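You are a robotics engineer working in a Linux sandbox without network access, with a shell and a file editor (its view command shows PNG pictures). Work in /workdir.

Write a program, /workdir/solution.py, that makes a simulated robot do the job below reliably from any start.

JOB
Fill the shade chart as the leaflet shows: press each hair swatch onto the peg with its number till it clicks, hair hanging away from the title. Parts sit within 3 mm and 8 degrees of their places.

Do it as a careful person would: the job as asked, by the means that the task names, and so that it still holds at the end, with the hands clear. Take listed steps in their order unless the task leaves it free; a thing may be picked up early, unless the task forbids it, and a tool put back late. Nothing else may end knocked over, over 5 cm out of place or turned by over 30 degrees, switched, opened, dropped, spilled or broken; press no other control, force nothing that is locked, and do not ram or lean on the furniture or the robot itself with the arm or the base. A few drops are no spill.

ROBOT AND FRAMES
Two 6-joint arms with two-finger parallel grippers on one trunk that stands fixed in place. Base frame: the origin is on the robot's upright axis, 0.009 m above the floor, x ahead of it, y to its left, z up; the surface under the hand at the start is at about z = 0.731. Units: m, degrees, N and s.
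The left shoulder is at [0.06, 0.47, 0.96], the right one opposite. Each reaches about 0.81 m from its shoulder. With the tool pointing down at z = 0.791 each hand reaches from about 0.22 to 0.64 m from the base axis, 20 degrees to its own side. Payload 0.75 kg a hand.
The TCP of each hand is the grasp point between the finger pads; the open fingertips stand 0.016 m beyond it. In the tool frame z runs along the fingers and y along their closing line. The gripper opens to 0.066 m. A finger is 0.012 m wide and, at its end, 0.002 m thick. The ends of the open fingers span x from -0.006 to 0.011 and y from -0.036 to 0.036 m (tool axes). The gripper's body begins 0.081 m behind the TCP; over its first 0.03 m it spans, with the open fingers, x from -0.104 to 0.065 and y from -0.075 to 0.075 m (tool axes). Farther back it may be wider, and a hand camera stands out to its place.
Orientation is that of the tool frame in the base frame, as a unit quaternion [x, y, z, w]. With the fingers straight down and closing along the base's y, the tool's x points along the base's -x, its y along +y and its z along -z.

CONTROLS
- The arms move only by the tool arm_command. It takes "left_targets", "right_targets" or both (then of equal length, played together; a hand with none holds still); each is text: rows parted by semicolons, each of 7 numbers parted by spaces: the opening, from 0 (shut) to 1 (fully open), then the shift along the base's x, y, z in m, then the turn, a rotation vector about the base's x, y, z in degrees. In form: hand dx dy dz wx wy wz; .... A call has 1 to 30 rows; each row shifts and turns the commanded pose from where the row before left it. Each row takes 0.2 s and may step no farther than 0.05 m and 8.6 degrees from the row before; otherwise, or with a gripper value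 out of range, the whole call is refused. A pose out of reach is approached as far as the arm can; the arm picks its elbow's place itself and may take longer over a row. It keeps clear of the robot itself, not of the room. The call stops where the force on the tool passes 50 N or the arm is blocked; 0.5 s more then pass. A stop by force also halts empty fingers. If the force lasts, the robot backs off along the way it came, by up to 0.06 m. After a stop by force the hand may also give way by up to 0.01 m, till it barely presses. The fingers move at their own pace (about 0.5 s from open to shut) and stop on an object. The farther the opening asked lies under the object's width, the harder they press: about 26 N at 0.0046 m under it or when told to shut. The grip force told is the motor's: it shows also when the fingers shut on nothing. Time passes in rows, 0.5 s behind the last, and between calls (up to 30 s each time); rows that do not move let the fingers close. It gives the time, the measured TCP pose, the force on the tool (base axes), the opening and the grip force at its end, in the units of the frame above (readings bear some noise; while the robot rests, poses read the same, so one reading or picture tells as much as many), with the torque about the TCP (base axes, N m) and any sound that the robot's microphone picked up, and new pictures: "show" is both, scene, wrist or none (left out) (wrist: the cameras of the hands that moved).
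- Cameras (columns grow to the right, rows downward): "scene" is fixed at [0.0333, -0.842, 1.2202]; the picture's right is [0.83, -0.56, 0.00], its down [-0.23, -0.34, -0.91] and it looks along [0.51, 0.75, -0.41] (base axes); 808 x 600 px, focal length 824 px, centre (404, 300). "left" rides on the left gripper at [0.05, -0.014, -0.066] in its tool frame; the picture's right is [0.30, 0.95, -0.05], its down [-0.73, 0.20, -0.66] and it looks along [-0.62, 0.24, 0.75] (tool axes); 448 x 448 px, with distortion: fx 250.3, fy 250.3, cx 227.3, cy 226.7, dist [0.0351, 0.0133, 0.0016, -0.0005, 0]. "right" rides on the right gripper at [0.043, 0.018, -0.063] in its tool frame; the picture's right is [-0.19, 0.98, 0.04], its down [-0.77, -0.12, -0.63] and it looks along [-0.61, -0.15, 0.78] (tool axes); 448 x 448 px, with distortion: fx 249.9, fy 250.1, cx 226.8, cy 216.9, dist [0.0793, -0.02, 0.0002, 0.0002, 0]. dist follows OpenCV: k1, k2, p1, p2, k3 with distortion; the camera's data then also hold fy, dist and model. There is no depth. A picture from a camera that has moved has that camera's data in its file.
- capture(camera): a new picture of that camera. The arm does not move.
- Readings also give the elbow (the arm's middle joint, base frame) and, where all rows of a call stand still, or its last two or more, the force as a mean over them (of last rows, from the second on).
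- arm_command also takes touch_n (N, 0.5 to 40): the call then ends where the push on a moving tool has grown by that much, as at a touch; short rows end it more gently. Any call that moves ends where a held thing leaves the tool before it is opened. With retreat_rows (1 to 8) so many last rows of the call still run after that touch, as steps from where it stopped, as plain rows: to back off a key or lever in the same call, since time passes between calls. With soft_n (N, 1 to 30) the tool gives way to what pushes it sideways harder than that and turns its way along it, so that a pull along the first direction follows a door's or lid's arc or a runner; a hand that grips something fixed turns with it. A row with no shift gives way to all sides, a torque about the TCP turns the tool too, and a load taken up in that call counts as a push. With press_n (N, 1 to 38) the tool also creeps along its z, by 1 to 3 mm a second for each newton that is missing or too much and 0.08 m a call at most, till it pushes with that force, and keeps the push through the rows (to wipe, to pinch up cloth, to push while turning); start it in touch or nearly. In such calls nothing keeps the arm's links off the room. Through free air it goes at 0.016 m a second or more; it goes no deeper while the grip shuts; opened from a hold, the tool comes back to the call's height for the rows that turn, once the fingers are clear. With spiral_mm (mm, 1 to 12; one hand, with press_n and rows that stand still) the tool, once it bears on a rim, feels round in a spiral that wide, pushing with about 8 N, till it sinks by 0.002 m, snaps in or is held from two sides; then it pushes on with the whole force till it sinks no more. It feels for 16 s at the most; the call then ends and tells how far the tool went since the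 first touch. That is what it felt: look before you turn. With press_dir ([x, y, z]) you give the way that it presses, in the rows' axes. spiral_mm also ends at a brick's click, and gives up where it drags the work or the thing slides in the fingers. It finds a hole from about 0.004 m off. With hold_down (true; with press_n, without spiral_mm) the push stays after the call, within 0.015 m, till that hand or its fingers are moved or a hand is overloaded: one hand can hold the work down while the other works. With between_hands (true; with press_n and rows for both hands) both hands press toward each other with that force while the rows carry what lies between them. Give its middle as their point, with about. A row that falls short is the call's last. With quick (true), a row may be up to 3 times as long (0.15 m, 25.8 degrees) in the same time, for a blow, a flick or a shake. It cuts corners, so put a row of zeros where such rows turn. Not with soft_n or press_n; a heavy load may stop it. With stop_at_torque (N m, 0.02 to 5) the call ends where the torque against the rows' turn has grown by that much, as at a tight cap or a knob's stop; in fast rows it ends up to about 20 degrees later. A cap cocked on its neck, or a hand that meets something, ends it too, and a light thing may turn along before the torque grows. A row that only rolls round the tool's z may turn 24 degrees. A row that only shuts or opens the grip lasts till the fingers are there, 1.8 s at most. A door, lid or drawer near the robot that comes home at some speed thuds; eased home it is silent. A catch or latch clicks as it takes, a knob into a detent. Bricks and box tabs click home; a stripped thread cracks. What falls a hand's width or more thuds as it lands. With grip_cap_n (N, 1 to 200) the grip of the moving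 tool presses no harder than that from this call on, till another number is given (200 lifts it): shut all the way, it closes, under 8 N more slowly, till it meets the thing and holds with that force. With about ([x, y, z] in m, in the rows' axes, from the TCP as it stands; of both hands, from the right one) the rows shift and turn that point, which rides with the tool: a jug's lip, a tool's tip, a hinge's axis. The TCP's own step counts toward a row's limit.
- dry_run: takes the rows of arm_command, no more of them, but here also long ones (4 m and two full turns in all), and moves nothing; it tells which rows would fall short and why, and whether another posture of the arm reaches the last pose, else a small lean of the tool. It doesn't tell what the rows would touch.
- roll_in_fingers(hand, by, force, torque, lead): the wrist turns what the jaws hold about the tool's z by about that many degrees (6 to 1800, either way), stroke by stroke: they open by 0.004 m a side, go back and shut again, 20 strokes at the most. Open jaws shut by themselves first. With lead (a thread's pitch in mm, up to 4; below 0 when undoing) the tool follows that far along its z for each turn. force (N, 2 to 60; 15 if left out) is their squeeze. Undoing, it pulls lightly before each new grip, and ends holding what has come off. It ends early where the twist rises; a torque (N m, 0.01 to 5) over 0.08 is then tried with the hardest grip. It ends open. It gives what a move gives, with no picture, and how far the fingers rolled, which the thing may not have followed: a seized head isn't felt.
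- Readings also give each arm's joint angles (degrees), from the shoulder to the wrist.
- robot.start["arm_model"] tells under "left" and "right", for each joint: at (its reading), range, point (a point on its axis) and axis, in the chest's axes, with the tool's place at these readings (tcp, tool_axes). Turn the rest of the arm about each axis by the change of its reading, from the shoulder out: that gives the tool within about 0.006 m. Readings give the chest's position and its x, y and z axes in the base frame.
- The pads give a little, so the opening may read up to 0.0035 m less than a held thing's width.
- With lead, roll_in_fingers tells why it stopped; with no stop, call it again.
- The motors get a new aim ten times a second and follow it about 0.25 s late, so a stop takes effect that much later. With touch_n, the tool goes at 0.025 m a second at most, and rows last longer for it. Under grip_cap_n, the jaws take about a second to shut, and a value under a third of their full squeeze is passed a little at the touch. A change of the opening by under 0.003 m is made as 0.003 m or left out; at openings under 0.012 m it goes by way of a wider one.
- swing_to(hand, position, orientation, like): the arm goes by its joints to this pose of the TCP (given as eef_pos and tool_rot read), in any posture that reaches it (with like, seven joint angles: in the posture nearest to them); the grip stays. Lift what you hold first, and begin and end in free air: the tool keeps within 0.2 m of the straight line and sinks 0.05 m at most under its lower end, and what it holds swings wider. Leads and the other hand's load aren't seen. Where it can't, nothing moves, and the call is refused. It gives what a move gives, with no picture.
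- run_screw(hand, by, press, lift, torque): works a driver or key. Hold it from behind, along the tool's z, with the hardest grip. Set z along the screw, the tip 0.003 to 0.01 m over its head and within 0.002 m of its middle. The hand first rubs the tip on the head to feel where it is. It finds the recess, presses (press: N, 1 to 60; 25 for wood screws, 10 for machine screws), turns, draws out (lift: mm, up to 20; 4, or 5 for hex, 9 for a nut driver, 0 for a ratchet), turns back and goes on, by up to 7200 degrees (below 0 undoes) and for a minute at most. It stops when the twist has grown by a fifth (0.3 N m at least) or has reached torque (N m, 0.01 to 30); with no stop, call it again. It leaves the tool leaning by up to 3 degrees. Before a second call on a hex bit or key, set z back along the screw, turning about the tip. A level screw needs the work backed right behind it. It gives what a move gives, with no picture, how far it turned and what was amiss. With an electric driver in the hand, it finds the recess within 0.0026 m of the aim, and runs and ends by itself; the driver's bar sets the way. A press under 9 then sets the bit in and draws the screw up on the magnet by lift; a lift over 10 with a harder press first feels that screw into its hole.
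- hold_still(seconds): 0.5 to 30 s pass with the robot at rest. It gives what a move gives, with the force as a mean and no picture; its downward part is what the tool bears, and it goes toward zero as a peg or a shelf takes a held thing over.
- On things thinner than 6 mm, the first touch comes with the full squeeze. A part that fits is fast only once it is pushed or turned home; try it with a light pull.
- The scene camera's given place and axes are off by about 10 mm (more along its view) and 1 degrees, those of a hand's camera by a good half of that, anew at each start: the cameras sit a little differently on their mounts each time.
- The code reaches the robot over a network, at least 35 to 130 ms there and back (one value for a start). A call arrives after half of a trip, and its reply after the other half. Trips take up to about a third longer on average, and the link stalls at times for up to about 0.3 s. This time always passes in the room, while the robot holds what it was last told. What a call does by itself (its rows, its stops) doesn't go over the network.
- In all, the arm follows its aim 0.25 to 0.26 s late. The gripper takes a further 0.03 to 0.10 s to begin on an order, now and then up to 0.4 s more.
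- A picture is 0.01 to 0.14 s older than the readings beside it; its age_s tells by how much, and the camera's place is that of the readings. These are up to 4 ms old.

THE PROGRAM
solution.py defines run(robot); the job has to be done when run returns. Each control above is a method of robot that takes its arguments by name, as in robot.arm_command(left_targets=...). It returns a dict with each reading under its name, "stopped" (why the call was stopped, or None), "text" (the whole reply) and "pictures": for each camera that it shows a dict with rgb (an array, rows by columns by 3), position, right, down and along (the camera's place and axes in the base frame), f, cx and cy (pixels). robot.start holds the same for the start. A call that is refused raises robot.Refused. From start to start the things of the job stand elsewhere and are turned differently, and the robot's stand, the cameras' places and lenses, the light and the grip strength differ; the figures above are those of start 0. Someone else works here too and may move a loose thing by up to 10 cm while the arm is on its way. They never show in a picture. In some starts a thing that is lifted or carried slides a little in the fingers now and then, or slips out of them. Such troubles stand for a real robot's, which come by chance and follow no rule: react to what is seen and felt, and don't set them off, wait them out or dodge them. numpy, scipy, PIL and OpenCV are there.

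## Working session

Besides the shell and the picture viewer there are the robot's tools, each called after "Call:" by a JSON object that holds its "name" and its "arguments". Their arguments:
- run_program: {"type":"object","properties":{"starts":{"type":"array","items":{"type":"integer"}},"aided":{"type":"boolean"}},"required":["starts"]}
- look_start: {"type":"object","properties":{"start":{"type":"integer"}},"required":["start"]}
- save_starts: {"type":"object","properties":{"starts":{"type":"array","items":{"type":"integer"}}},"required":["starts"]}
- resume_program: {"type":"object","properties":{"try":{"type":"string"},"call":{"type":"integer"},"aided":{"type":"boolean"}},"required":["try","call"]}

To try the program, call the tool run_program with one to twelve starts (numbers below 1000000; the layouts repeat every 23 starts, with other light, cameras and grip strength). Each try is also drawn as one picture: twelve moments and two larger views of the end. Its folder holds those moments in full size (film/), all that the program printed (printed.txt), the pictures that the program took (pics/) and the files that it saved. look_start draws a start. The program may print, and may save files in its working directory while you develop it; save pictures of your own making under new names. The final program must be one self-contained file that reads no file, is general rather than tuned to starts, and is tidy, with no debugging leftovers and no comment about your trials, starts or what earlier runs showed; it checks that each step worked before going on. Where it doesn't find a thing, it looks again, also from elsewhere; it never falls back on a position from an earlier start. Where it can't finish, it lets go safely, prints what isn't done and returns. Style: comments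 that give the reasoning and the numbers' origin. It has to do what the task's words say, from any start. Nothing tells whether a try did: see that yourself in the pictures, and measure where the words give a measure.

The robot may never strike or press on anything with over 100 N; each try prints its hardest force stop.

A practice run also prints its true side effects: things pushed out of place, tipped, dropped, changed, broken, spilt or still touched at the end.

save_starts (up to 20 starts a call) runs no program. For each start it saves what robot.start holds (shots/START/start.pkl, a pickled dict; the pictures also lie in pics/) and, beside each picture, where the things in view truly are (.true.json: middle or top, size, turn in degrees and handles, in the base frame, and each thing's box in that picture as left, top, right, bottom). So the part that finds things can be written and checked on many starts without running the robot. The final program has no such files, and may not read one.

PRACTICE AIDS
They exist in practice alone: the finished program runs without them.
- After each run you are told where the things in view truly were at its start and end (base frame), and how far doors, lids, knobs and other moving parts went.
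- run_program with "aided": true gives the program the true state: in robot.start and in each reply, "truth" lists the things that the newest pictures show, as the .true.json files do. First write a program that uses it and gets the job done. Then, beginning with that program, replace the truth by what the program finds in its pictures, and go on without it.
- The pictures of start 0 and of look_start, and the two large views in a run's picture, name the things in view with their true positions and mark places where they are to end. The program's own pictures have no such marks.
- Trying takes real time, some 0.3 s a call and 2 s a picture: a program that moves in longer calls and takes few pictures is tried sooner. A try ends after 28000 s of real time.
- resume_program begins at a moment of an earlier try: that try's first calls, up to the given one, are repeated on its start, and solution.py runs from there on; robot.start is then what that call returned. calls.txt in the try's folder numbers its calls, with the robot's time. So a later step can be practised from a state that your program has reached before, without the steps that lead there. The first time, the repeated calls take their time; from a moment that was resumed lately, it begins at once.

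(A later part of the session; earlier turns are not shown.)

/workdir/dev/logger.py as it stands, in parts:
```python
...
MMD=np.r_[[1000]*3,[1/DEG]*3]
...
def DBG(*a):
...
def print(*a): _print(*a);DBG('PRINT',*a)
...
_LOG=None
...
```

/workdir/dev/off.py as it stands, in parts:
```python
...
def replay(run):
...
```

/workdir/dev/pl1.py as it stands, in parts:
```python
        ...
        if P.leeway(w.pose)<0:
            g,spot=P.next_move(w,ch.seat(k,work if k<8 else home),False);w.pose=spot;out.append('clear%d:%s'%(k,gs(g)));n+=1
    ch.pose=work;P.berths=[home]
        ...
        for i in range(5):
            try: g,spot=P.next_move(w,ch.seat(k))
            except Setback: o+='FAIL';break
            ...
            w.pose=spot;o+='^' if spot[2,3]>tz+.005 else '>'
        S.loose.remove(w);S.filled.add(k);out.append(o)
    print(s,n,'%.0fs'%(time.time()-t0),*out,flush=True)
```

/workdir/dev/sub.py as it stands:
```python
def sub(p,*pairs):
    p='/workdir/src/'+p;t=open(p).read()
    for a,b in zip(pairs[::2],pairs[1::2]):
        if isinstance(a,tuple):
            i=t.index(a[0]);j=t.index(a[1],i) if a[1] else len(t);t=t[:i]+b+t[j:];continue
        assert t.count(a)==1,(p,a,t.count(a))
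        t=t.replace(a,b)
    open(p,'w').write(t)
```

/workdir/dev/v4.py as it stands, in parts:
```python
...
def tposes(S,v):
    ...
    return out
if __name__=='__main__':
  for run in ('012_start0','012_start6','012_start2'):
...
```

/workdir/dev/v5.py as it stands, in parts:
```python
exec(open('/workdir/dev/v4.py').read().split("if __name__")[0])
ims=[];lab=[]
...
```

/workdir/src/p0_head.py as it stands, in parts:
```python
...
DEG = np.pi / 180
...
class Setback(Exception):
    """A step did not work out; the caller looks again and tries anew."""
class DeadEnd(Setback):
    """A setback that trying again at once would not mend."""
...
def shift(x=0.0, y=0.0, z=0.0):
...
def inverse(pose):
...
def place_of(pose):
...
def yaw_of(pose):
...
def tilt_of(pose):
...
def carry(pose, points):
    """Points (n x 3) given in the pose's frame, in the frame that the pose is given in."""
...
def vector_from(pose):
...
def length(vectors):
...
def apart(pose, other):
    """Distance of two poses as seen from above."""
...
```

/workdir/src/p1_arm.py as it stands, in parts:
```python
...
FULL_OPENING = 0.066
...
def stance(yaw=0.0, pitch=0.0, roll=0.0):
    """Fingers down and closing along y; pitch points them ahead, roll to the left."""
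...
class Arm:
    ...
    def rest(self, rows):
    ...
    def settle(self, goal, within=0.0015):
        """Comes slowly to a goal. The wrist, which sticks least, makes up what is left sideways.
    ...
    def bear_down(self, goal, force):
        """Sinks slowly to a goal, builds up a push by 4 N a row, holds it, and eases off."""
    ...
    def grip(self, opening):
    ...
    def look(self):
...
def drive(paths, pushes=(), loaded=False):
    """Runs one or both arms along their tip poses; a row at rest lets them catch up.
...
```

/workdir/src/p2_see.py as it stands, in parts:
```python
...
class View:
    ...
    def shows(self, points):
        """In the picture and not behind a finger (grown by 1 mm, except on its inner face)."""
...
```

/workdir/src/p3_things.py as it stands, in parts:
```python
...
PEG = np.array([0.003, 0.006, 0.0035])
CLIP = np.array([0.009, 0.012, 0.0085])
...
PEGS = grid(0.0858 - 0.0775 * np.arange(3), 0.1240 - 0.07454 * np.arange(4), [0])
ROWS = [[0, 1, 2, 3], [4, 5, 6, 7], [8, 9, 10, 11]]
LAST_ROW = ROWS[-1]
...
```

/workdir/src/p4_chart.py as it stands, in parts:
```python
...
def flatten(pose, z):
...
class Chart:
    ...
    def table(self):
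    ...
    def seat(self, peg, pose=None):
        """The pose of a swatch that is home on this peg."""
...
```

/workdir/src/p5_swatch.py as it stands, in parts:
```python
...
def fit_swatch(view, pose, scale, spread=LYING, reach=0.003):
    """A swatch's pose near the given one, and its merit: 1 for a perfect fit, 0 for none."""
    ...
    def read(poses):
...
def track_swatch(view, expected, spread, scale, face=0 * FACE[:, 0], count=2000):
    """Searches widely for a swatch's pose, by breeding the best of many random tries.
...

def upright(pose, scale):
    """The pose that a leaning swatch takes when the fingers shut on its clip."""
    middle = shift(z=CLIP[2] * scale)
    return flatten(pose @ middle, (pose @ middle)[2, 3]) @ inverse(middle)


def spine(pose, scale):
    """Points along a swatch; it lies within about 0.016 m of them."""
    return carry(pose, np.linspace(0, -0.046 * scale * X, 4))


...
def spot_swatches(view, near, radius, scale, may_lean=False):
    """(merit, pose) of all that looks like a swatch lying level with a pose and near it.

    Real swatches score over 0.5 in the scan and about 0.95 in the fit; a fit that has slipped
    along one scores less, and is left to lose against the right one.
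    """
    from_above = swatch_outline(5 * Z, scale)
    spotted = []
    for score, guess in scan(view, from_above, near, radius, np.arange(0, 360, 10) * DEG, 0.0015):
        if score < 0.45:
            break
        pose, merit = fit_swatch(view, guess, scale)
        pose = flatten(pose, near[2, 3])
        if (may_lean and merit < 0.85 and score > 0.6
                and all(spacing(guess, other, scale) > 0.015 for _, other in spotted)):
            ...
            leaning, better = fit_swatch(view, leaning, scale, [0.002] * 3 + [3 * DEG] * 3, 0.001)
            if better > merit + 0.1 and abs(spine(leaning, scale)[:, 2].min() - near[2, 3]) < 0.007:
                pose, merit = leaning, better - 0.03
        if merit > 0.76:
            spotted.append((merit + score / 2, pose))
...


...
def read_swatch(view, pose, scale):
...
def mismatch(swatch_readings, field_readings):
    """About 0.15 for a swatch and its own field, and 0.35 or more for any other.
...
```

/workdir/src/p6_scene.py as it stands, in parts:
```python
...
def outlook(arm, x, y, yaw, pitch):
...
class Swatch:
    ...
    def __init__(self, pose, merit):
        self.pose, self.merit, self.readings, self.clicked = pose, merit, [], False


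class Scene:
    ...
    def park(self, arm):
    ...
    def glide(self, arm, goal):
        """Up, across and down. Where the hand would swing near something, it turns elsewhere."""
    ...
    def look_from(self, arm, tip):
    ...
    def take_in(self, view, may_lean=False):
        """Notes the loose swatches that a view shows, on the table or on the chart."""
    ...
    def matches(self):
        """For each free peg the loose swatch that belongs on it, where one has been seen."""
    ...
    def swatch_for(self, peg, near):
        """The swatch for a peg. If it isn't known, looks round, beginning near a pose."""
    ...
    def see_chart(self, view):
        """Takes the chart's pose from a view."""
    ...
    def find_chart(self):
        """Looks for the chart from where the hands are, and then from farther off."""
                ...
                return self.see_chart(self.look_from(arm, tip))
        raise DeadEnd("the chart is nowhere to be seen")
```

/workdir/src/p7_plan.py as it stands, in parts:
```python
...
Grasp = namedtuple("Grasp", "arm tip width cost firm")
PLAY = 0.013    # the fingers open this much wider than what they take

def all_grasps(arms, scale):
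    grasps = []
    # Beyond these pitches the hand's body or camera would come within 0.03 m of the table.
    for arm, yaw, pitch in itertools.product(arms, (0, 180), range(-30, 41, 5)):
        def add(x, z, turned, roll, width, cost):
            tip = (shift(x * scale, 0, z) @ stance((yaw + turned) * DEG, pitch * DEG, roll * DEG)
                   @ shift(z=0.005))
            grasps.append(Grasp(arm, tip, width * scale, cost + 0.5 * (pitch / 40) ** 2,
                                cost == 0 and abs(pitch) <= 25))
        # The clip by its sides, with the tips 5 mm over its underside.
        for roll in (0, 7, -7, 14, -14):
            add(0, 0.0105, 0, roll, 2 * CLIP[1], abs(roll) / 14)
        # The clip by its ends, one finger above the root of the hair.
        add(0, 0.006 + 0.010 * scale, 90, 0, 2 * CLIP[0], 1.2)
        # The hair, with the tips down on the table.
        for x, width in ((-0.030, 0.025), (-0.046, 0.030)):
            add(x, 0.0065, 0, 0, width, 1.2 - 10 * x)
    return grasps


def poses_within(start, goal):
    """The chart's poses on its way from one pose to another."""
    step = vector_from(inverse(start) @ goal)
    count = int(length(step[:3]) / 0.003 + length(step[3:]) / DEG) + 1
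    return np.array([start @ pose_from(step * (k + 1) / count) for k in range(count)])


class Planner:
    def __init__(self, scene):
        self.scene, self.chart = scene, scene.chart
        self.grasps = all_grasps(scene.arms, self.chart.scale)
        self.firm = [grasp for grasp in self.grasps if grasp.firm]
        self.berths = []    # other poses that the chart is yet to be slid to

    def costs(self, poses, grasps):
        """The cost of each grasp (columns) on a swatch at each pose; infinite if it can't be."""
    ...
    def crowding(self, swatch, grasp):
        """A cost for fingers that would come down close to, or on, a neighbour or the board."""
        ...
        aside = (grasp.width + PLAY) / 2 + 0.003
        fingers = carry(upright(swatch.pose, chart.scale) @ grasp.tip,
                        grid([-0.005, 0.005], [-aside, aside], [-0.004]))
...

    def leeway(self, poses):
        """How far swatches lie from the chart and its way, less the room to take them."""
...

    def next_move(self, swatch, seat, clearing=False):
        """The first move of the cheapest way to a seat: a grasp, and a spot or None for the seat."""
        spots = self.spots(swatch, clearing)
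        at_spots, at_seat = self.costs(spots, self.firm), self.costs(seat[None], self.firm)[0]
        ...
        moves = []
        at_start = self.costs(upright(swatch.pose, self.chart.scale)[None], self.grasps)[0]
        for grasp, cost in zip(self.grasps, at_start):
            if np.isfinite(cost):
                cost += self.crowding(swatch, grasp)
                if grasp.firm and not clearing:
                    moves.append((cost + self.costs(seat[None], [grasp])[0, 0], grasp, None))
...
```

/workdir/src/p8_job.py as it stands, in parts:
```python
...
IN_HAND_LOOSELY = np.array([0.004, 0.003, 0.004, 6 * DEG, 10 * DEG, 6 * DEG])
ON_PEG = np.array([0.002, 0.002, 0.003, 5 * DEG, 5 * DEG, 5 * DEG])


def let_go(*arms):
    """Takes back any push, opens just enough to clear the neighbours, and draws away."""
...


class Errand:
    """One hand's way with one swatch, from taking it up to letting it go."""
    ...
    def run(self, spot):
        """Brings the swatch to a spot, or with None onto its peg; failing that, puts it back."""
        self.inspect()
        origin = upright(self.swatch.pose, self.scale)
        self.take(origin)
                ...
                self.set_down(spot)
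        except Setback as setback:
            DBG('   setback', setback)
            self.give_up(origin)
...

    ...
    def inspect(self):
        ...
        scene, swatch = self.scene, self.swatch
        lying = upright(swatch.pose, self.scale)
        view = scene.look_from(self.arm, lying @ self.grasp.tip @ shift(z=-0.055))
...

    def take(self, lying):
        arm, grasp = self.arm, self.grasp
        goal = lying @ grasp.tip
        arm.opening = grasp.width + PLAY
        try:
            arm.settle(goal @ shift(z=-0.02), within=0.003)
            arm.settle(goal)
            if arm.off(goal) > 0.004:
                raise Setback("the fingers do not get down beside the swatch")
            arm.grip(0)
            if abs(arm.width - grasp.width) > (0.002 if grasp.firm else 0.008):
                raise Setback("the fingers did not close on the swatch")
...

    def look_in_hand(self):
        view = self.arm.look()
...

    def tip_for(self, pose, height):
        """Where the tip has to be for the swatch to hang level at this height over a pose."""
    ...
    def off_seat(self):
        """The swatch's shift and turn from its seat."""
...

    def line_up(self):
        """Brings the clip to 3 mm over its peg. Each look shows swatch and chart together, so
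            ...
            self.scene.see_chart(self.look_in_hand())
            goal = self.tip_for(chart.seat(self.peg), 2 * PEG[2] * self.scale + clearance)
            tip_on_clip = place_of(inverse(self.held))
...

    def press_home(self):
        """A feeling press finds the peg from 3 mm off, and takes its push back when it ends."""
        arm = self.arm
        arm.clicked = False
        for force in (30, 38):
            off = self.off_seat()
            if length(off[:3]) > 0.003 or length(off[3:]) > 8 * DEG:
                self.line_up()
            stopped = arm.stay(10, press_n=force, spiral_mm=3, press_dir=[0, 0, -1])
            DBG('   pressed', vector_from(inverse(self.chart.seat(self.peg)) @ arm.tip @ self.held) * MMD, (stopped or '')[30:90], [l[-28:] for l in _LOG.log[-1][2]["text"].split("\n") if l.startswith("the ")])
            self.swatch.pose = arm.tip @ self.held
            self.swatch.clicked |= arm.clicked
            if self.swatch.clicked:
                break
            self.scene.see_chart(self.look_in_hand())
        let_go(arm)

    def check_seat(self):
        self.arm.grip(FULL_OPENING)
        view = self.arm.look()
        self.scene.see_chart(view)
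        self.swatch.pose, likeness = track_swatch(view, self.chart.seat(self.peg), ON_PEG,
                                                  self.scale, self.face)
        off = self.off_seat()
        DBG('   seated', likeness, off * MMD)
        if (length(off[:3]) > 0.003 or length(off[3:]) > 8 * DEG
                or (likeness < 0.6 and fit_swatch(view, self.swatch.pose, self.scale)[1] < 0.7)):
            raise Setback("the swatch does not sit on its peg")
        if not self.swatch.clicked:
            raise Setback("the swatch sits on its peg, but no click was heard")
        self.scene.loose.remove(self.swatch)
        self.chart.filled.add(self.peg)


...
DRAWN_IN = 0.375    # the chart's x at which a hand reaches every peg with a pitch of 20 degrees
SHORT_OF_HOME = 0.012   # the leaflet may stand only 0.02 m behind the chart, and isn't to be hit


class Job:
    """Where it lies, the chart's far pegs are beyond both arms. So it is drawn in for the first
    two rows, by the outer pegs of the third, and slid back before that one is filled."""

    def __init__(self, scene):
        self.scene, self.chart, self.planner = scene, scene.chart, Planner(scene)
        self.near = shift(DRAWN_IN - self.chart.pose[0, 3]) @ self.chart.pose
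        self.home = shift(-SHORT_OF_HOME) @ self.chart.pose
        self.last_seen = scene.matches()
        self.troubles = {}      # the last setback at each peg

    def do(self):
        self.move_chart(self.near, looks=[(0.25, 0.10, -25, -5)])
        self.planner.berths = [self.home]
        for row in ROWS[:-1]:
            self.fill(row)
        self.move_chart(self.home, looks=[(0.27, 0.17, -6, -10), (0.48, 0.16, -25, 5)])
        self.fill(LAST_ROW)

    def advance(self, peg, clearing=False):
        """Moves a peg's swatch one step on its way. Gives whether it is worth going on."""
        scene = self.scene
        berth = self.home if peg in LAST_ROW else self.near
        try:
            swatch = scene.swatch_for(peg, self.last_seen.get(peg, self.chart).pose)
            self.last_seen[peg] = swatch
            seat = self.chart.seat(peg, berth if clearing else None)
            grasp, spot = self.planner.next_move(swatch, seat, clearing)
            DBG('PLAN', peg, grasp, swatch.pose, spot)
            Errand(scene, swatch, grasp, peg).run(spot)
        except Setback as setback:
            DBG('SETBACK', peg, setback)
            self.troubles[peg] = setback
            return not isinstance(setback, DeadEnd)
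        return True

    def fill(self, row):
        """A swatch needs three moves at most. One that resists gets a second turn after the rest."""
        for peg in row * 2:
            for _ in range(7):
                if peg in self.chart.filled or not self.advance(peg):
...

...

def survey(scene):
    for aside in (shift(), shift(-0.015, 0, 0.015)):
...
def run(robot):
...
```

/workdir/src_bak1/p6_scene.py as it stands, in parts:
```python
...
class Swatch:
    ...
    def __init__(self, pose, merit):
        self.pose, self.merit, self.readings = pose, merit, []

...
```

```bash
cd /workdir && python3 - <<'E'
exec(open('dev/sub.py').read())
sub('p5_swatch.py',
('def upright(pose, scale):','def spine('),
'''def upright(pose, pivot):
    """The pose that a leaning swatch takes when the fingers shut on it at a point of its own."""
    middle = pose @ shift(*pivot)
    return flatten(middle, middle[2, 3]) @ shift(*-pivot)


''',
'''            if better > merit + 0.1 and abs(spine(leaning, scale)[:, 2].min() - near[2, 3]) < 0.007:
                pose, merit = leaning, better - 0.03
''','''            if tilt_of(leaning) < 5 * DEG and abs(leaning[2, 3] - near[2, 3]) < 0.004:
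                leaning, better = fit_swatch(view, flatten(leaning, near[2, 3]), scale)
            if better > merit + 0.1 and abs(spine(leaning, scale)[:, 2].min() - near[2, 3]) < 0.007:
                pose, merit = leaning, better - 0.03
''')
sub('p7_plan.py',
('def all_grasps','def poses_within'),
'''def all_grasps(arms, scale):
    grasps = []
    # Beyond these pitches the hand's body or camera would come down to the table.
    for arm, yaw, pitch in itertools.product(arms, (0, 180), range(-30, 46, 5)):
        def add(x, z, turned, roll, width, cost):
            tip = (shift(x * scale, 0, z) @ stance((yaw + turned) * DEG, pitch * DEG, roll * DEG)
                   @ shift(z=0.005))
            grasps.append(Grasp(arm, tip, width * scale,
                                cost + 0.5 * (pitch / 40) ** 2 + 2 * (pitch > 40),
                                cost == 0 and abs(pitch) <= 25))
        # The clip by its sides, with the tips 5 mm over its underside.
        for roll in (0, 7, -7, 14, -14) if pitch <= 40 else [0]:
            add(0, 0.0105, 0, roll, 2 * CLIP[1], abs(roll) / 14)
        # The clip by its ends, one finger above the root of the hair.
        add(0, 0.006 + 0.010 * scale, 90, 0, 2 * CLIP[0], 1.2)
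        # The hair, with the tips down on the table; at arm's length also aslant.
        add(-0.030, 0.0065, 0, 0, 0.025, 1.5)
        for turned in (0, 15, -15, 30, -30) if abs(pitch) >= 30 else [0]:
            add(-0.046, 0.0065, turned, 0, 0.030 / np.cos(turned * DEG), 1.7 + abs(turned) / 40)
    return grasps


def grasped(pose, grasp):
    """A swatch's pose once it is grasped."""
    return upright(pose, place_of(grasp.tip))


def likeness_of(grasp, other):
    """0 for grasps on different parts, else from 1 to 2 the more alike the hand stands."""
    angle = length(vector_from(inverse(other.tip) @ grasp.tip)[3:])
    return (grasp.width == other.width) * (1 + (grasp.arm is other.arm) * np.exp(-angle / 0.3))


''',
'''        fingers = carry(upright(swatch.pose, chart.scale) @ grasp.tip,''','''        fingers = carry(grasped(swatch.pose, grasp) @ grasp.tip,''',
('    def next_move(','        spots = self.spots'),
'''    def next_move(self, swatch, seat, failed, clearing):
        """The first move of the cheapest way to a seat: a grasp, and a spot or None for the seat.

        Grasps like those that have failed are shunned. With clearing, the move ends at a spot.
        """
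''',
'''self.costs(upright(swatch.pose, self.chart.scale)[None], self.grasps)[0]''','''self.costs(upright(swatch.pose, CLIP * Z)[None], self.grasps)[0]''',
'''                cost += self.crowding(swatch, grasp)
''','''                cost += self.crowding(swatch, grasp) + sum(likeness_of(grasp, one) for one in failed)
''')
sub('p8_job.py',
'origin = upright(self.swatch.pose, self.scale)','origin = grasped(self.swatch.pose, self.grasp)',
'lying = upright(swatch.pose, self.scale)','lying = grasped(swatch.pose, self.grasp)',
('    def press_home(self):','    def check_seat'),
'''    def press_home(self):
        """Presses harder and harder till the clip clicks; push fits take up to 32 N.

        A clip that has missed stays on top of its 7 mm peg, and is lined up anew. It is never
        let go without the click, since it then tips off the peg.
        """
        arm, chart = self.arm, self.chart
        arm.clicked = False
        for aside in ASIDE:
            self.line_up(aside)
            goal = self.tip_for(chart.seat(self.peg) @ aside, 0.002)
            for force in (8, 18, 28, 36):
                arm.bear_down(goal, force)
                goal, self.swatch.pose = arm.tip, arm.tip @ self.held
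                DBG('   pressed', force, self.off_seat() * MMD)
                if arm.clicked:
                    return
                if self.off_seat()[2] > 0.005 or arm.width < 0.005:
                    break
        raise Setback("the swatch does not click onto its peg")

''',
('    def check_seat','\n\n# ----'),
'''    def check_seat(self):
        let_go(self.arm)
        self.arm.grip(FULL_OPENING)
        view = self.arm.look()
        with suppress(Setback):
            self.scene.see_chart(view)
        self.swatch.pose, likeness = track_swatch(view, self.chart.seat(self.peg), ON_PEG,
                                                  self.scale, self.face)
        off = self.off_seat()
        DBG('   seated', likeness, off * MMD)
        if (length(off[:3]) > 0.003 or length(off[3:]) > 8 * DEG
                or (likeness < 0.6 and fit_swatch(view, self.swatch.pose, self.scale)[1] < 0.7)):
            raise Setback("the swatch does not sit on its peg")
        self.scene.loose.remove(self.swatch)
        self.chart.filled.add(self.peg)
''',
'    def line_up(self):','    def line_up(self, aside):',
'''goal = self.tip_for(chart.seat(self.peg), 2 * PEG[2] * self.scale + clearance)''','''goal = self.tip_for(chart.seat(self.peg) @ aside, 2 * PEG[2] * self.scale + clearance)''',
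'''ON_PEG = np.array([0.002, 0.002, 0.003, 5 * DEG, 5 * DEG, 5 * DEG])
''','''ON_PEG = np.array([0.002, 0.002, 0.003, 5 * DEG, 5 * DEG, 5 * DEG])
# Where the clip is aimed at each attempt. The camera judges least well along its own view.
ASIDE = shift(np.array([0, 0, 0.0015, -0.0015]))
''',
'''        self.troubles = {}      # the last setback at each peg
''','''        self.troubles = {}      # the last setback at each peg
        self.failed = [[] for _ in PEGS]    # grasps that failed since its swatch was last moved
''',
('            grasp, spot = self.planner.next_move','        except Setback as setback:\n            DBG(\'SETBACK\', peg'),
'''            grasp, spot = self.planner.next_move(swatch, seat, self.failed[peg], clearing)
            DBG('PLAN', peg, grasp, swatch.pose, spot)
            self.failed[peg].append(grasp)
            Errand(scene, swatch, grasp, peg).run(spot)
            self.failed[peg].clear()
''')
sub('p6_scene.py','self.pose, self.merit, self.readings, self.clicked = pose, merit, [], False','self.pose, self.merit, self.readings = pose, merit, []')
E
sed -i 's/P.next_move(w,ch.seat(k,work if k<8 else home),False)/P.next_move(w,ch.seat(k,work if k<8 else home),[],True)/; s/P.next_move(w,ch.seat(k))/P.next_move(w,ch.seat(k),[],False)/; s/S.filled.add/ch.filled.add/' dev/pl1.py; (python3 dev/pl1.py 0 & python3 dev/pl1.py 1; wait)
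```

```text
1 15 15s 0:L(0,0) 1:R(0,-5)^L(0,0) 2:L(0,20) 3:R(0,5) 4:R(0,-5)^L(0,0) 5:L(180,0) 6:R(180,25)>R(180,-5) 7:R(180,0) 8:L(0,0) 9:L(180,10) 10:L(0,5) 11:R(0,25)
2 21 22s clear1:L(0,25) clear5:L(180,-5) 0:R(0,-5)^L(0,0) 1:L(0,5) 2:R(180,-15) 3:L(180,20)^R(0,0) 4:R(0,-5)^L(0,0) 5:L(0,0) 6:L(180,-5) 7:R(0,35,r7)>R(0,0) 8:R(0,15)>L(0,0) 9:R(180,-10)>L(0,5) 10:L(180,-10) 11:L(180,0)>R(0,5)
3 17 18s clear1:R(180,0) clear5:R(0,0) 0:R(0,0)^L(0,0) 1:R(180,-25) 2:L(180,-25) 3:R(0,0) 4:L(0,20) 5:R(0,5) 6:L(0,15) 7:L(180,15)^R(0,0) 8:R(0,20)>L(0,0) 9:L(0,10) 10:L(0,20) 11:R(0,0)
4 18 19s 0:R(0,-5)^L(0,0) 1:R(0,-5)^L(0,5) 2:L(180,-25) 3:R(0,0) 4:R(0,0)^L(0,0) 5:R(180,-10) 6:L(180,-10) 7:L(0,0)^R(0,0) 8:L(0,15,r-7)>L(0,0) 9:L(0,40,hair-39)>L(0,5) 10:L(0,20) 11:R(0,0)
5 17 17s clear0:L(180,-5) clear6:L(0,0) 0:L(0,0) 1:L(0,20) 2:R(180,-15) 3:R(0,5) 4:L(180,25) 5:L(0,0) 6:L(0,0) 7:R(0,10) 8:R(0,20)>L(0,0) 9:R(0,0)>L(0,5) 10:R(180,-15) 11:L(0,-5)>R(0,5)
6 15 15s 0:R(0,0)^L(0,0) 1:L(0,5) 2:R(0,15) 3:R(0,0) 4:R(0,5)^L(0,0) 5:L(0,20) 6:L(0,5) 7:R(90,35)>R(0,0) 8:L(0,0) 9:L(0,5) 10:L(0,25) 11:R(0,20)
7 17 16s clear0:R(0,5) 0:R(0,0)^L(0,0) 1:L(180,-5) 2:R(180,-10) 3:L(0,0)^R(0,0) 4:L(0,20) 5:R(0,0)^L(0,0) 6:L(180,0) 7:R(180,0) 8:L(0,0) 9:L(0,0) 10:R(180,-10) 11:R(0,-15,r-7)>R(0,0)
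8 16 16s clear3:R(0,-5) 0:L(0,0) 1:L(180,20)>L(180,-10) 2:R(0,5) 3:R(0,0) 4:L(0,25) 5:R(0,5) 6:L(180,-10) 7:R(180,0) 8:R(180,0)>L(0,5) 9:L(0,10) 10:R(180,0) 11:L(180,0)>R(0,5)
9 17 17s 0:L(180,0) 1:L(180,5) 2:R(0,20) 3:L(0,0)^R(0,5) 4:R(0,-5)^L(0,0) 5:L(0,0) 6:R(180,-5) 7:R(0,15) 8:R(0,0)>L(0,0) 9:L(0,0) 10:R(180,15)>R(180,-15) 11:L(0,15)>R(0,0)
10 16 15s 0:L(0,35)>L(0,0) 1:L(0,5) 2:L(180,-20) 3:R(0,0) 4:R(0,-5)^L(0,0) 5:R(0,25) 6:L(180,10) 7:R(0,10) 8:R(180,-20)>L(0,5) 9:L(0,0) 10:R(0,10) 11:L(0,0)>R(0,0)
11 23 19s clear3:L(0,5) clear9:L(180,-5) 0:R(180,15)^L(0,0) 1:R(15,40,hair-43)>R(0,0)^L(0,0) 2:R(0,40,r7)>R(180,-25) 3:L(0,0)^R(0,10) 4:R(0,-5)^L(0,0) 5:R(0,0)^L(0,0) 6:L(180,0) 7:L(180,-10) 8:R(0,5)>L(0,0) 9:L(180,-5) 10:L(180,0) 11:L(0,-5)>R(0,5)
23 19 16s clear9:R(0,-5) 0:R(0,40,r14)>R(180,-25) 1:R(0,15) 2:L(0,-20)^R(0,0) 3:L(180,15)^R(0,0) 4:L(180,15) 5:R(0,0) 6:L(0,10)^R(0,0) 7:L(0,0)^R(0,0) 8:R(0,25) 9:R(0,5) 10:R(0,0) 11:L(180,-5)>R(0,5)
```

```bash
cd /workdir && cat > dev/v6.py <<'E'
exec(open('/workdir/dev/v4.py').read().split("if __name__")[0])
for run in sys.argv[1:]:
    S=replay(run);sc=S.chart.scale;R=[]
    for i in S.caps[30::max(1,len(S.caps)//45)]:
        v=S.view(i)
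        if v.chart is None or v.width<.06: continue
        P=tposes(S,v)
        for peg in range(12):
            seat=S.chart.seat(peg,v.chart);d=min([length(place_of(p)-place_of(seat)) for p in P]+[1])
            if .004<d<.04 or not v.shows(spine(seat@shift(z=.008),sc)).all(): continue
            q,m=fit_swatch(v,seat,sc);r=read_swatch(v,q,sc)
            R.append((d<.004,length(place_of(seat)-place_of(v.pose)),m,apart(q,seat)*1000,abs(yaw_of(inverse(q)@seat))/DEG,mismatch(r,S.fields[peg]),peg))
    R=np.array(R)
    for f in (1,0):
        for lo,hi in ((0,.17),(.17,.24),(.24,.32),(.32,1)):
            r=R[(R[:,0]==f)&(R[:,1]>lo)&(R[:,1]<hi)&(R[:,2]>0)]
            if len(r): print(run,f,lo,len(r),'merit',np.percentile(r[:,2],[0,10,50,90,100]),'off',np.percentile(r[:,3],[50,90,100]),'yaw',np.percentile(r[:,4],[50,90,100]),'mis',np.percentile(r[:,5],[0,50,90]))
E
(python3 dev/v6.py 012_start4 012_start6 > /tmp/a & python3 dev/v6.py 012_start2 >/tmp/b; wait; cat /tmp/a /tmp/b)
```

```text
012_start4 1 0 7 merit [0.86 0.88 0.95 0.98 1.  ] off [1.07 1.59 1.68] yaw [0.3  1.62 2.13] mis [0.04 0.08 0.2 ]
012_start4 1 0.17 6 merit [0.86 0.88 0.94 0.97 0.98] off [0.8  1.45 1.55] yaw [0.28 0.44 0.47] mis [0.03 0.08 0.13]
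012_start4 1 0.24 2 merit [0.96 0.97 0.97 0.98 0.98] off [1.01 1.17 1.21] yaw [0.11 0.18 0.2 ] mis [0.13 0.13 0.13]
012_start4 0 0 4 merit [0.17 0.17 0.24 0.36 0.38] off [3.32 3.95 4.18] yaw [1.92 3.57 4.21] mis [0.56 0.83 1.06]
012_start4 0 0.17 6 merit [0.24 0.25 0.3  0.33 0.33] off [3.64 5.33 5.46] yaw [3.   6.92 7.45] mis [0.88 1.03 1.24]
012_start4 0 0.24 1 merit [0.4 0.4 0.4 0.4 0.4] off [2.04 2.04 2.04] yaw [1.44 1.44 1.44] mis [1.08 1.08 1.08]
012_start6 1 0 2 merit [0.85 0.86 0.92 0.98 0.99] off [0.7  0.77 0.79] yaw [0.89 0.91 0.92] mis [0.14 0.57 0.91]
012_start6 1 0.17 15 merit [0.9  0.93 0.96 0.98 1.  ] off [1.04 1.87 2.8 ] yaw [0.38 0.82 1.08] mis [0.05 0.12 0.69]
012_start6 1 0.24 14 merit [0.89 0.91 0.93 0.98 0.99] off [1.02 1.59 2.1 ] yaw [0.41 0.75 0.94] mis [0.06 0.14 0.19]
012_start6 0 0 2 merit [0.27 0.29 0.34 0.4  0.42] off [3.91 5.33 5.69] yaw [5.21 5.9  6.07] mis [0.56 0.56 0.57]
012_start6 0 0.17 12 merit [0.21 0.22 0.3  0.36 0.38] off [3.65 7.47 7.68] yaw [2.29 7.29 7.3 ] mis [0.36 0.62 1.08]
012_start6 0 0.24 7 merit [0.32 0.34 0.45 0.51 0.54] off [2.92 4.91 5.16] yaw [1.36 5.52 7.8 ] mis [0.49 0.56 1.22]
012_start6 0 0.32 1 merit [0.48 0.48 0.48 0.48 0.48] off [4.04 4.04 4.04] yaw [3.78 3.78 3.78] mis [1.3 1.3 1.3]
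012_start2 1 0 13 merit [0.76 0.77 0.83 0.95 0.97] off [0.76 1.12 1.56] yaw [0.62 1.68 2.47] mis [0.05 0.09 0.13]
012_start2 1 0.17 15 merit [0.9  0.91 0.95 0.96 0.98] off [1.48 1.75 1.95] yaw [0.32 0.64 0.72] mis [0.03 0.14 0.16]
012_start2 1 0.24 15 merit [0.86 0.88 0.96 0.98 0.99] off [1.61 2.38 2.71] yaw [0.45 1.12 1.4 ] mis [0.1  0.25 0.45]
012_start2 1 0.32 2 merit [0.85 0.86 0.89 0.93 0.93] off [0.97 1.27 1.34] yaw [0.67 0.81 0.84] mis [0.15 0.24 0.32]
012_start2 0 0 13 merit [0.24 0.26 0.33 0.35 0.38] off [3.31 4.03 4.43] yaw [3.07 4.06 4.51] mis [0.52 1.   1.42]
012_start2 0 0.17 14 merit [0.22 0.23 0.29 0.37 0.4 ] off [4.39 6.6  6.66] yaw [2.56 5.62 7.37] mis [0.41 1.02 1.3 ]
012_start2 0 0.24 12 merit [0.22 0.31 0.39 0.43 0.47] off [4.5  6.32 6.92] yaw [3.27 9.44 9.71] mis [0.42 0.91 1.21]
012_start2 0 0.32 5 merit [0.43 0.45 0.48 0.62 0.66] off [4.15 6.73 7.43] yaw [3.59 5.61 6.12] mis [0.65 1.04 1.22]
```

```bash
cd /workdir && python3 - <<'E'
exec(open('dev/sub.py').read())
sub('p6_scene.py',
'''        raise DeadEnd("the chart is nowhere to be seen")
''','''        raise DeadEnd("the chart is nowhere to be seen")

    def review(self):
        """Looks the chart over from both sides; a peg that is seen bare no longer counts as filled.

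        A swatch on its peg fits with a merit over 0.75, a bare peg with less than 0.55.
        """
        chart, merits = self.chart, dict.fromkeys(self.chart.filled, 0)
        for arm in self.arms:
            view = self.look_from(arm, outlook(arm, max(chart.pose[0, 3] - 0.11, 0.27), 0.14, -15, 0))
            with suppress(Setback):
                self.see_chart(view)
                for peg in merits:
                    merits[peg] = max(merits[peg], fit_swatch(view, chart.seat(peg), chart.scale)[1])
        DBG('review', np.array(list(merits.values())) * 100)
        chart.filled -= {peg for peg, merit in merits.items() if 0 < merit < 0.6}
''')
sub('p8_job.py',
('class Job:','def survey('),
'''class Job:
    """Where it lies, the chart's far pegs are beyond both arms. So it is drawn in for the first
    two rows, by the outer pegs of the third, and slid back before that one is filled."""

    def __init__(self, scene):
        self.scene, self.chart, self.planner = scene, scene.chart, Planner(scene)
        self.near = shift(DRAWN_IN - self.chart.pose[0, 3]) @ self.chart.pose
        self.home = shift(-SHORT_OF_HOME) @ self.chart.pose
        self.last_seen = scene.matches()
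        self.troubles = {}      # the last setback at each peg
        self.failed = [[] for _ in PEGS]    # grasps that failed since its swatch was last moved

    def do(self):
        """Row by row as in the leaflet; a second round takes up whatever is still open."""
        for row in ROWS * 2:
            self.fill(row)
        self.move_chart(self.home)

    def berth(self, peg):
        return self.home if peg in LAST_ROW else self.near

    def fill(self, row):
        """A swatch needs three moves at most. One that resists gets a second turn after the rest."""
        for _ in range(2):
            if self.chart.filled.issuperset(row):
                return
            for peg in row:
                for _ in range(6):
                    if peg in self.chart.filled:
                        break
                    self.move_chart(self.berth(peg))
                    if not self.advance(peg):
                        break
            self.scene.review()

    def advance(self, peg, clearing=False):
        """Moves a peg's swatch one step on its way. Gives whether it is worth going on."""
        scene = self.scene
        try:
            swatch = scene.swatch_for(peg, self.last_seen.get(peg, self.chart).pose)
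            self.last_seen[peg] = swatch
            if self.failed[peg]:
                scene.find_chart()
            seat = self.chart.seat(peg, self.berth(peg) if clearing else None)
            grasp, spot = self.planner.next_move(swatch, seat, self.failed[peg], clearing)
            DBG('PLAN', peg, grasp, swatch.pose, spot)
            self.failed[peg].append(grasp)
            Errand(scene, swatch, grasp, peg).run(spot)
            self.failed[peg].clear()
        except Setback as setback:
            DBG('SETBACK', peg, setback)
            self.troubles[peg] = setback
            return not isinstance(setback, DeadEnd)
        return True

    def move_chart(self, goal):
        """Slides the chart to a goal, unless it lies about there."""
        if apart(self.chart.pose, goal) > NEAR_ENOUGH:
            self.clear_way(goal)
            for _ in range(5):
                try:
                    self.slide_chart(goal)
                except Setback as setback:
                    DBG('SETBACK slide', setback)
                let_go(*self.scene.arms)
                self.scene.find_chart()
                if apart(self.chart.pose, goal) < NEAR_ENOUGH / 2:
                    break
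        if apart(self.chart.pose, goal) > NEAR_ENOUGH:
            raise Setback("the chart does not slide")
        self.planner.berths = [self.home]

    def clear_way(self, goal):
        """Looks at the chart's way to a goal, and takes the swatches out of it."""
        scene, planner = self.scene, self.planner
        planner.berths = [goal]
        for arm, where in itertools.product(scene.arms[::-1], WAY_LOOKS):
            scene.take_in(scene.look_from(arm, outlook(arm, *where)), may_lean=True)
        for peg in sorted(set(range(len(PEGS))) - self.chart.filled):
            for _ in range(5):
                swatch = scene.matches().get(peg)
                if (swatch and planner.leeway(swatch.pose) > 0) or not self.advance(peg, True):
                    break

    def hold_for(self, arm, peg, goal):
        """The grasp on a peg, or on the clip that sits on it, that suits both ends of a slide."""
        chart = self.chart
        part, height = (CLIP, 0.009) if peg in chart.filled else (PEG, 0.0052)
        holds = [Grasp(arm, chart.seat(peg, shift(z=height)) @ stance(0, pitch * DEG)
                       @ shift(z=0.003), 2 * part[1] * chart.scale, abs(pitch - 10) / 50, False)
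                 for pitch in range(-10, 31, 5)]
        at_start, at_goal = self.planner.costs(np.array([chart.pose, goal]), holds)
        return holds[np.argmin(np.minimum(at_start, 9) + np.minimum(at_goal, 3)
                               + [hold.cost for hold in holds])]

    def slide_chart(self, goal):
        scene, chart = self.scene, self.chart
        holds = {arm: self.hold_for(arm, peg, goal)
                 for arm, peg in zip(scene.arms, (LAST_ROW[0], LAST_ROW[-1]))}
        DBG('SLIDE', *holds.values())
        scene.park(scene.arms[1])
        for arm, hold in holds.items():
            arm.opening = FULL_OPENING
            scene.glide(arm, chart.pose @ hold.tip @ shift(z=-0.05))
            scene.see_chart(arm.look())
            take_hold(hold, chart.pose, 0.003)
        way = poses_within(chart.pose, goal)
        for leg in np.array_split(way, len(way) // 15 + 1):
            drive({arm: leg @ hold.tip for arm, hold in holds.items()}, loaded=True)
            chart.pose = leg[-1]
            if any(abs(arm.width - hold.width) > 0.003 for arm, hold in holds.items()):
                raise Setback("the chart has slipped from the fingers")
            for arm, hold in holds.items():
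                DBG('   slid', vector_from(inverse(leg[-1] @ hold.tip) @ arm.tip) * MMD, arm.width, _LOG.log[-1][2][arm.side + '_wrist_force'])


''',
'''SHORT_OF_HOME = 0.012   # the leaflet may stand only 0.02 m behind the chart, and isn't to be hit
''','''SHORT_OF_HOME = 0.012   # the leaflet may stand only 0.02 m behind the chart, and isn't to be hit
NEAR_ENOUGH = 0.024     # with the above still well within the 0.05 m that a thing may end off
WAY_LOOKS = [(0.25, 0.10, -25, -5), (0.48, 0.16, -25, 5)]   # at the near and far end of its way
''',
('    def take(self, lying):','    def look_in_hand'),
'''    def take(self, lying):
        try:
            take_hold(self.grasp, lying, 0.002 if self.grasp.firm else 0.008)
        except Setback:
            let_go(self.arm)
            raise
        # The pads draw the swatch to their middle.
        held = inverse(self.arm.tip) @ lying
        self.held = shift(y=-(held @ self.grasp.tip)[1, 3]) @ held

''',
'''def let_go(*arms):''','''def take_hold(grasp, pose, tolerance):
    """Grasps a thing at this pose, and checks by the width that it is between the pads."""
    arm, goal = grasp.arm, pose @ grasp.tip
    arm.opening = grasp.width + PLAY
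    arm.settle(goal @ shift(z=-0.02), within=0.003)
    arm.settle(goal)
    if arm.off(goal) > 0.004:
        raise Setback("the fingers do not get down to it")
    arm.grip(0)
    if abs(arm.width - grasp.width) > tolerance:
        raise Setback("the fingers did not close on it")


def let_go(*arms):''')
E
python3 dev/mk.py
```

```text
(no output)
```

Call:
{"name": "run_program", "arguments": {"starts": [0,11,2,29], "aided": true}}

```text
start 0: the program ran to its end; ended at 1043 s after 563 calls; force stops 0; side effects: none; picture: runs/016_start0/film.png
truly, at the start (base frame, m): hair swatch middle [0.73, -0.325, 0.739], turned -100.0 degrees; hair swatch middle [0.631, -0.328, 0.739], turned -94.0 degrees; hair swatch middle [0.654, 0.241, 0.739], turned 123.0 degrees; hair swatch middle [0.557, 0.213, 0.739], turned 71.0 degrees; hair swatch middle [0.611, 0.136, 0.739], turned 58.0 degrees; hair swatch middle [0.355, -0.357, 0.739], turned -75.0 degrees; hair swatch middle [0.526, 0.117, 0.739], turned -72.0 degrees; hair swatch middle [0.431, 0.134, 0.739], turned -65.0 degrees; hair swatch middle [0.53, -0.284, 0.739], turned -68.0 degrees; hair swatch middle [0.31, -0.207, 0.739], turned -114.0 degrees; hair swatch middle [0.465, -0.429, 0.739], turned -101.0 degrees; hair swatch middle [0.344, 0.141, 0.739], turned 117.0 degrees; shade chart middle [0.532, -0.084, 0.742], turned -90.0 degrees
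truly, at the end (base frame, m): hair swatch middle [0.568, 0.033, 0.754], turned -90.0 degrees; hair swatch middle [0.568, -0.037, 0.754], turned -90.0 degrees; hair swatch middle [0.568, -0.107, 0.754], turned -90.0 degrees; hair swatch middle [0.495, 0.033, 0.754], turned -90.0 degrees; hair swatch middle [0.495, -0.037, 0.754], turned -90.0 degrees; hair swatch middle [0.495, -0.107, 0.754], turned -90.0 degrees; hair swatch middle [0.496, -0.177, 0.754], turned -91.0 degrees; hair swatch middle [0.422, 0.033, 0.754], turned -90.0 degrees; hair swatch middle [0.422, -0.037, 0.754], turned -90.0 degrees; hair swatch middle [0.422, -0.107, 0.754], turned -90.0 degrees; hair swatch middle [0.422, -0.177, 0.754], turned -91.0 degrees
12 of 12 swatches have clicked onto their pegs.

start 11: the program ran to its end; ended at 1329 s after 672 calls; force stops 0; side effects: none; picture: runs/016_start11/film.png
truly, at the start (base frame, m): hair swatch middle [0.55, -0.148, 0.745], turned 113.0 degrees; hair swatch middle [0.735, -0.23, 0.745], turned -100.0 degrees; hair swatch middle [0.657, -0.146, 0.745], turned -95.0 degrees; hair swatch middle [0.508, 0.255, 0.745], turned -77.0 degrees; hair swatch middle [0.382, -0.231, 0.745], turned 115.0 degrees; hair swatch middle [0.465, -0.204, 0.745], turned -101.0 degrees; hair swatch middle [0.498, 0.416, 0.745], turned 77.0 degrees; hair swatch middle [0.629, 0.397, 0.745], turned 125.0 degrees; hair swatch middle [0.545, -0.259, 0.745], turned -53.0 degrees; hair swatch middle [0.32, 0.175, 0.745], turned 123.0 degrees; hair swatch middle [0.6, 0.295, 0.745], turned 71.0 degrees; hair swatch middle [0.34, 0.337, 0.745], turned -73.0 degrees; shade chart middle [0.539, 0.059, 0.749], turned -84.0 degrees
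truly, at the end (base frame, m): hair swatch middle [0.57, 0.188, 0.762], turned -83.0 degrees; hair swatch middle [0.779, -0.184, 0.745], turned -82.0 degrees; hair swatch middle [0.585, 0.038, 0.762], turned -84.0 degrees; hair swatch middle [0.593, -0.038, 0.762], turned -84.0 degrees; hair swatch middle [0.492, 0.181, 0.762], turned -84.0 degrees; hair swatch middle [0.499, 0.105, 0.762], turned -84.0 degrees; hair swatch middle [0.507, 0.03, 0.762], turned -84.0 degrees; hair swatch middle [0.514, -0.045, 0.762], turned -84.0 degrees; hair swatch middle [0.413, 0.173, 0.762], turned -84.0 degrees; hair swatch middle [0.421, 0.097, 0.762], turned -84.0 degrees; hair swatch middle [0.428, 0.022, 0.762], turned -85.0 degrees; hair swatch middle [0.436, -0.053, 0.762], turned -84.0 degrees
Not done: row 1, peg 2 from the left: no hand can bring its swatch there
11 of 12 swatches have clicked onto their pegs.

start 2: the program ran to its end; ended at 1036 s after 529 calls; force stops 0; side effects: none; picture: runs/016_start2/film.png
truly, at the start (base frame, m): hair swatch middle [0.404, -0.219, 0.741], turned -146.0 degrees; hair swatch middle [0.632, 0.22, 0.741], turned -106.0 degrees; hair swatch middle [0.486, -0.328, 0.741], turned 110.0 degrees; hair swatch middle [0.642, 0.352, 0.741], turned 85.0 degrees; hair swatch middle [0.518, -0.258, 0.741], turned 90.0 degrees; hair swatch middle [0.324, 0.158, 0.741], turned 100.0 degrees; hair swatch middle [0.342, 0.235, 0.741], turned 119.0 degrees; hair swatch middle [0.692, -0.282, 0.741], turned -113.0 degrees; hair swatch middle [0.606, -0.223, 0.741], turned -59.0 degrees; hair swatch middle [0.301, -0.258, 0.741], turned 105.0 degrees; hair swatch middle [0.54, 0.239, 0.741], turned 90.0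 degrees; hair swatch middle [0.539, 0.386, 0.741], turned 96.0 degrees; shade chart middle [0.524, 0.014, 0.744], turned -91.0 degrees
truly, at the end (base frame, m): hair swatch middle [0.577, 0.143, 0.758], turned -91.0 degrees; hair swatch middle [0.575, 0.065, 0.758], turned -91.0 degrees; hair swatch middle [0.573, -0.014, 0.758], turned -91.0 degrees; hair swatch middle [0.571, -0.093, 0.758], turned -92.0 degrees; hair swatch middle [0.495, 0.145, 0.758], turned -91.0 degrees; hair swatch middle [0.493, 0.067, 0.758], turned -92.0 degrees; hair swatch middle [0.491, -0.012, 0.758], turned -91.0 degrees; hair swatch middle [0.489, -0.091, 0.758], turned -91.0 degrees; hair swatch middle [0.413, 0.147, 0.758], turned -91.0 degrees; hair swatch middle [0.411, 0.069, 0.758], turned -91.0 degrees; hair swatch middle [0.409, -0.01, 0.758], turned -91.0 degrees; hair swatch middle [0.407, -0.089, 0.758], turned -92.0 degrees
12 of 12 swatches have clicked onto their pegs.

start 29: the program ran to its end; ended at 860 s after 437 calls; force stops 0; side effects: none; picture: runs/016_start29/film.png
truly, at the start (base frame, m): hair swatch middle [0.532, -0.349, 0.741], turned 79.0 degrees; hair swatch middle [0.55, 0.308, 0.741], turned -115.0 degrees; hair swatch middle [0.549, -0.196, 0.741], turned -78.0 degrees; hair swatch middle [0.445, -0.219, 0.741], turned -145.0 degrees; hair swatch middle [0.361, -0.287, 0.741], turned 61.0 degrees; hair swatch middle [0.625, 0.258, 0.741], turned -111.0 degrees; hair swatch middle [0.496, 0.373, 0.741], turned -79.0 degrees; hair swatch middle [0.695, -0.201, 0.741], turned -144.0 degrees; hair swatch middle [0.428, 0.241, 0.741], turned -74.0 degrees; hair swatch middle [0.426, 0.304, 0.741], turned -69.0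 degrees; hair swatch middle [0.538, 0.247, 0.741], turned -80.0 degrees; hair swatch middle [0.644, -0.283, 0.741], turned -118.0 degrees; shade chart middle [0.545, 0.016, 0.744], turned -87.0 degrees
truly, at the end (base frame, m): hair swatch middle [0.585, 0.145, 0.758], turned -87.0 degrees; hair swatch middle [0.588, 0.069, 0.758], turned -88.0 degrees; hair swatch middle [0.592, -0.008, 0.758], turned -87.0 degrees; hair swatch middle [0.595, -0.084, 0.758], turned -88.0 degrees; hair swatch middle [0.505, 0.141, 0.758], turned -87.0 degrees; hair swatch middle [0.509, 0.065, 0.758], turned -87.0 degrees; hair swatch middle [0.512, -0.011, 0.758], turned -88.0 degrees; hair swatch middle [0.516, -0.087, 0.758], turned -88.0 degrees; hair swatch middle [0.426, 0.138, 0.758], turned -87.0 degrees; hair swatch middle [0.429, 0.062, 0.758], turned -87.0 degrees; hair swatch middle [0.433, -0.015, 0.758], turned -87.0 degrees; hair swatch middle [0.436, -0.091, 0.758], turned -87.0 degrees
12 of 12 swatches have clicked onto their pegs.
```

```bash
cd /workdir; cat > dev/sm.sh <<'E'
for r in "$@"; do for d in /workdir/runs/$r; do echo "== $(basename $d)"; grep -E "SETBACK|STOP|bearings|thud|SLIDE|review|PRINT" $d/dbg.txt | cut -c1-170; grep -E "pressed|snap" $d/dbg.txt | awk '/snap/{n="!";next}{gsub(/[\[\]]/," ");printf "%s:%.0f%s ",$4,$7,(n=="!"?"! ":"");n=""}END{print ""}'; done; done
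E
bash dev/sm.sh '016_*'; grep "PLAN 1 " runs/016_start11/dbg.txt
```

```text
== 016_start0
54 75s bearings <534 -84 746 0d> 0.946 13 [0, 1, 2, 3, 4, 5, 6, 7, 8, 9, 10, 11]
77 157s SLIDE L(0,10,hair-64) R(0,10,hair-64)
248 474s review [95.7 95.3 95.  94.6]
407 744s review [93.1 93.  92.3 98.8  0.   0.  95.4 91.2]
416 777s SLIDE L(0,10,hair-64) R(0,10,hair-64)
562 1039s review [91.9 93.3 93.1 91.7 70.3 98.5 96.6 96.2  0.   0.  85.1 94.2]
563 1043s PRINT 12 of 12 swatches have clicked onto their pegs.
8:2 18:2 28:0!  8:6 8:2 18:2 28:1!  8:2 18:2 28:1!  8:1 18:2 28:0!  8:7 8:7 8:6 8:1 18:1 28:-0!  8:2 18:2 28:1!  8:2 18:1!  8:6 8:1 18:1 28:0!  8:2 18:2 28:1!  8:2 18:2 28:1!  8:7 8:2 18:2 28:2 36:1!  8:1 18:1 28:-0!  
== 016_start11
54 74s bearings <532 58 754 6d> 1.02 12 [0, 1, 2, 3, 4, 5, 6, 7, 8, 9, 10, 11]
91 180s SLIDE L(0,10,hair-69) R(0,10,hair-69)
158 305s SETBACK 1 the fingers did not close on it
169 331s SETBACK 1 the swatch is not where it was
194 381s SETBACK 1 the swatch has shifted in the fingers
211 416s SETBACK 1 the fingers did not close on it
222 442s SETBACK 1 the swatch is not where it was
230 462s SETBACK 1 no hand can bring its swatch there
305 605s review [97.3 92.9 95.3]
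310 614s SETBACK 1 no hand can bring its swatch there
316 628s review [97.3 94.1 94.1]
433 831s review [98.8 94.1 94.2 91.5 87.7  0.  98.7]
442 864s SLIDE L(0,10,hair-69) R(0,10,hair-69)
522 1012s SETBACK 10 the swatch is not where it was
590 1132s review [96.9 95.3 94.2 95.  89.7 97.6 98.8 97.  91.2  0.   0. ]
599 1162s SLIDE L(0,10,hair-69) R(0,10,hair-69)
624 1212s SETBACK 1 no hand can bring its swatch there
629 1222s review [96.1 94.1 90.2 95.  87.3  0.  98.8 96.2 95.4  0.   0. ]
634 1230s SETBACK 1 no hand can bring its swatch there
640 1244s review [96.5 92.5 94.9 98.5 90.8  0.  97.3 98.5 96.2  0.   0. ]
649 1278s SLIDE L(0,10,hair-69) R(0,10,hair-69)
672 1329s PRINT Not done: row 1, peg 2 from the left: no hand can bring its swatch there
672 1329s PRINT 11 of 12 swatches have clicked onto their pegs.
8:1!  8:1!  8:2 18:1!  8:2 18:0!  8:1 18:-0!  8:1!  8:1!  8:1 18:0!  8:0!  8:1!  8:1 18:-0!  
== 016_start2
54 78s bearings <528 19 750 -1d> 1.06 12 [0, 1, 2, 3, 4, 5, 6, 7, 8, 9, 10, 11]
103 203s SLIDE L(0,10,hair-72) R(0,10,hair-72)
245 473s review [ 97.6  84.3  96.4 100. ]
365 695s review [97.6 78.9 92.5 98.8 95.3 81.4  0.  99.2]
374 729s SLIDE L(0,10,hair-72) R(0,10,hair-72)
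528 1033s review [95.3 80.7 94.5 97.6 87.9 75.5  0.  95.8 92.   0.  89.2 97. ]
529 1036s PRINT 12 of 12 swatches have clicked onto their pegs.
8:-0!  8:1 18:1 28:0!  8:0!  8:2 18:0!  8:2 18:0!  8:2 18:2!  8:0!  8:2 18:0!  8:1 18:0!  8:1 18:0!  8:1 18:-0!  8:1 18:0!  
== 016_start29
54 80s bearings <548 13 750 3d> 1.03 12 [0, 1, 2, 3, 4, 5, 6, 7, 8, 9, 10, 11]
63 132s SLIDE L(0,10,hair-70) R(0,10,hair-70)
127 268s SETBACK 1 the fingers did not close on it
136 287s SETBACK 1 the swatch is not where it was
206 417s review [97.7 92.7 98.2 97.6]
316 619s review [95.7 93.8 96.5 95.7 92.1 96.3  0.  91.5]
325 654s SLIDE L(0,10,hair-70) R(0,10,hair-70)
436 856s review [97.9 94.2 96.9 96.1 88.  95.2  0.  92.7 97.   0.   0.  96.2]
437 860s PRINT 12 of 12 swatches have clicked onto their pegs.
8:-0!  8:-0!  8:1!  8:1!  8:2 18:0!  8:-0!  8:1!  8:0!  8:0!  8:1!  8:-0!  8:0!  
147 284s PLAN 1 R(15,35,hair-44) <751 -235 737 -10d> <550 -360 737 60d>
166 323s PLAN 1 R(30,35,hair-44) <751 -234 737 -10d> <550 -360 737 30d>
177 351s PLAN 1 R(15,45,hair-43) <776 -215 737 -0d> <550 -360 737 60d>
202 399s PLAN 1 R(30,45,hair-43) <775 -216 737 -1d> <550 -360 737 30d>
219 434s PLAN 1 R(15,45,hair-43) <776 -213 737 3d> <550 -360 737 60d>
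```

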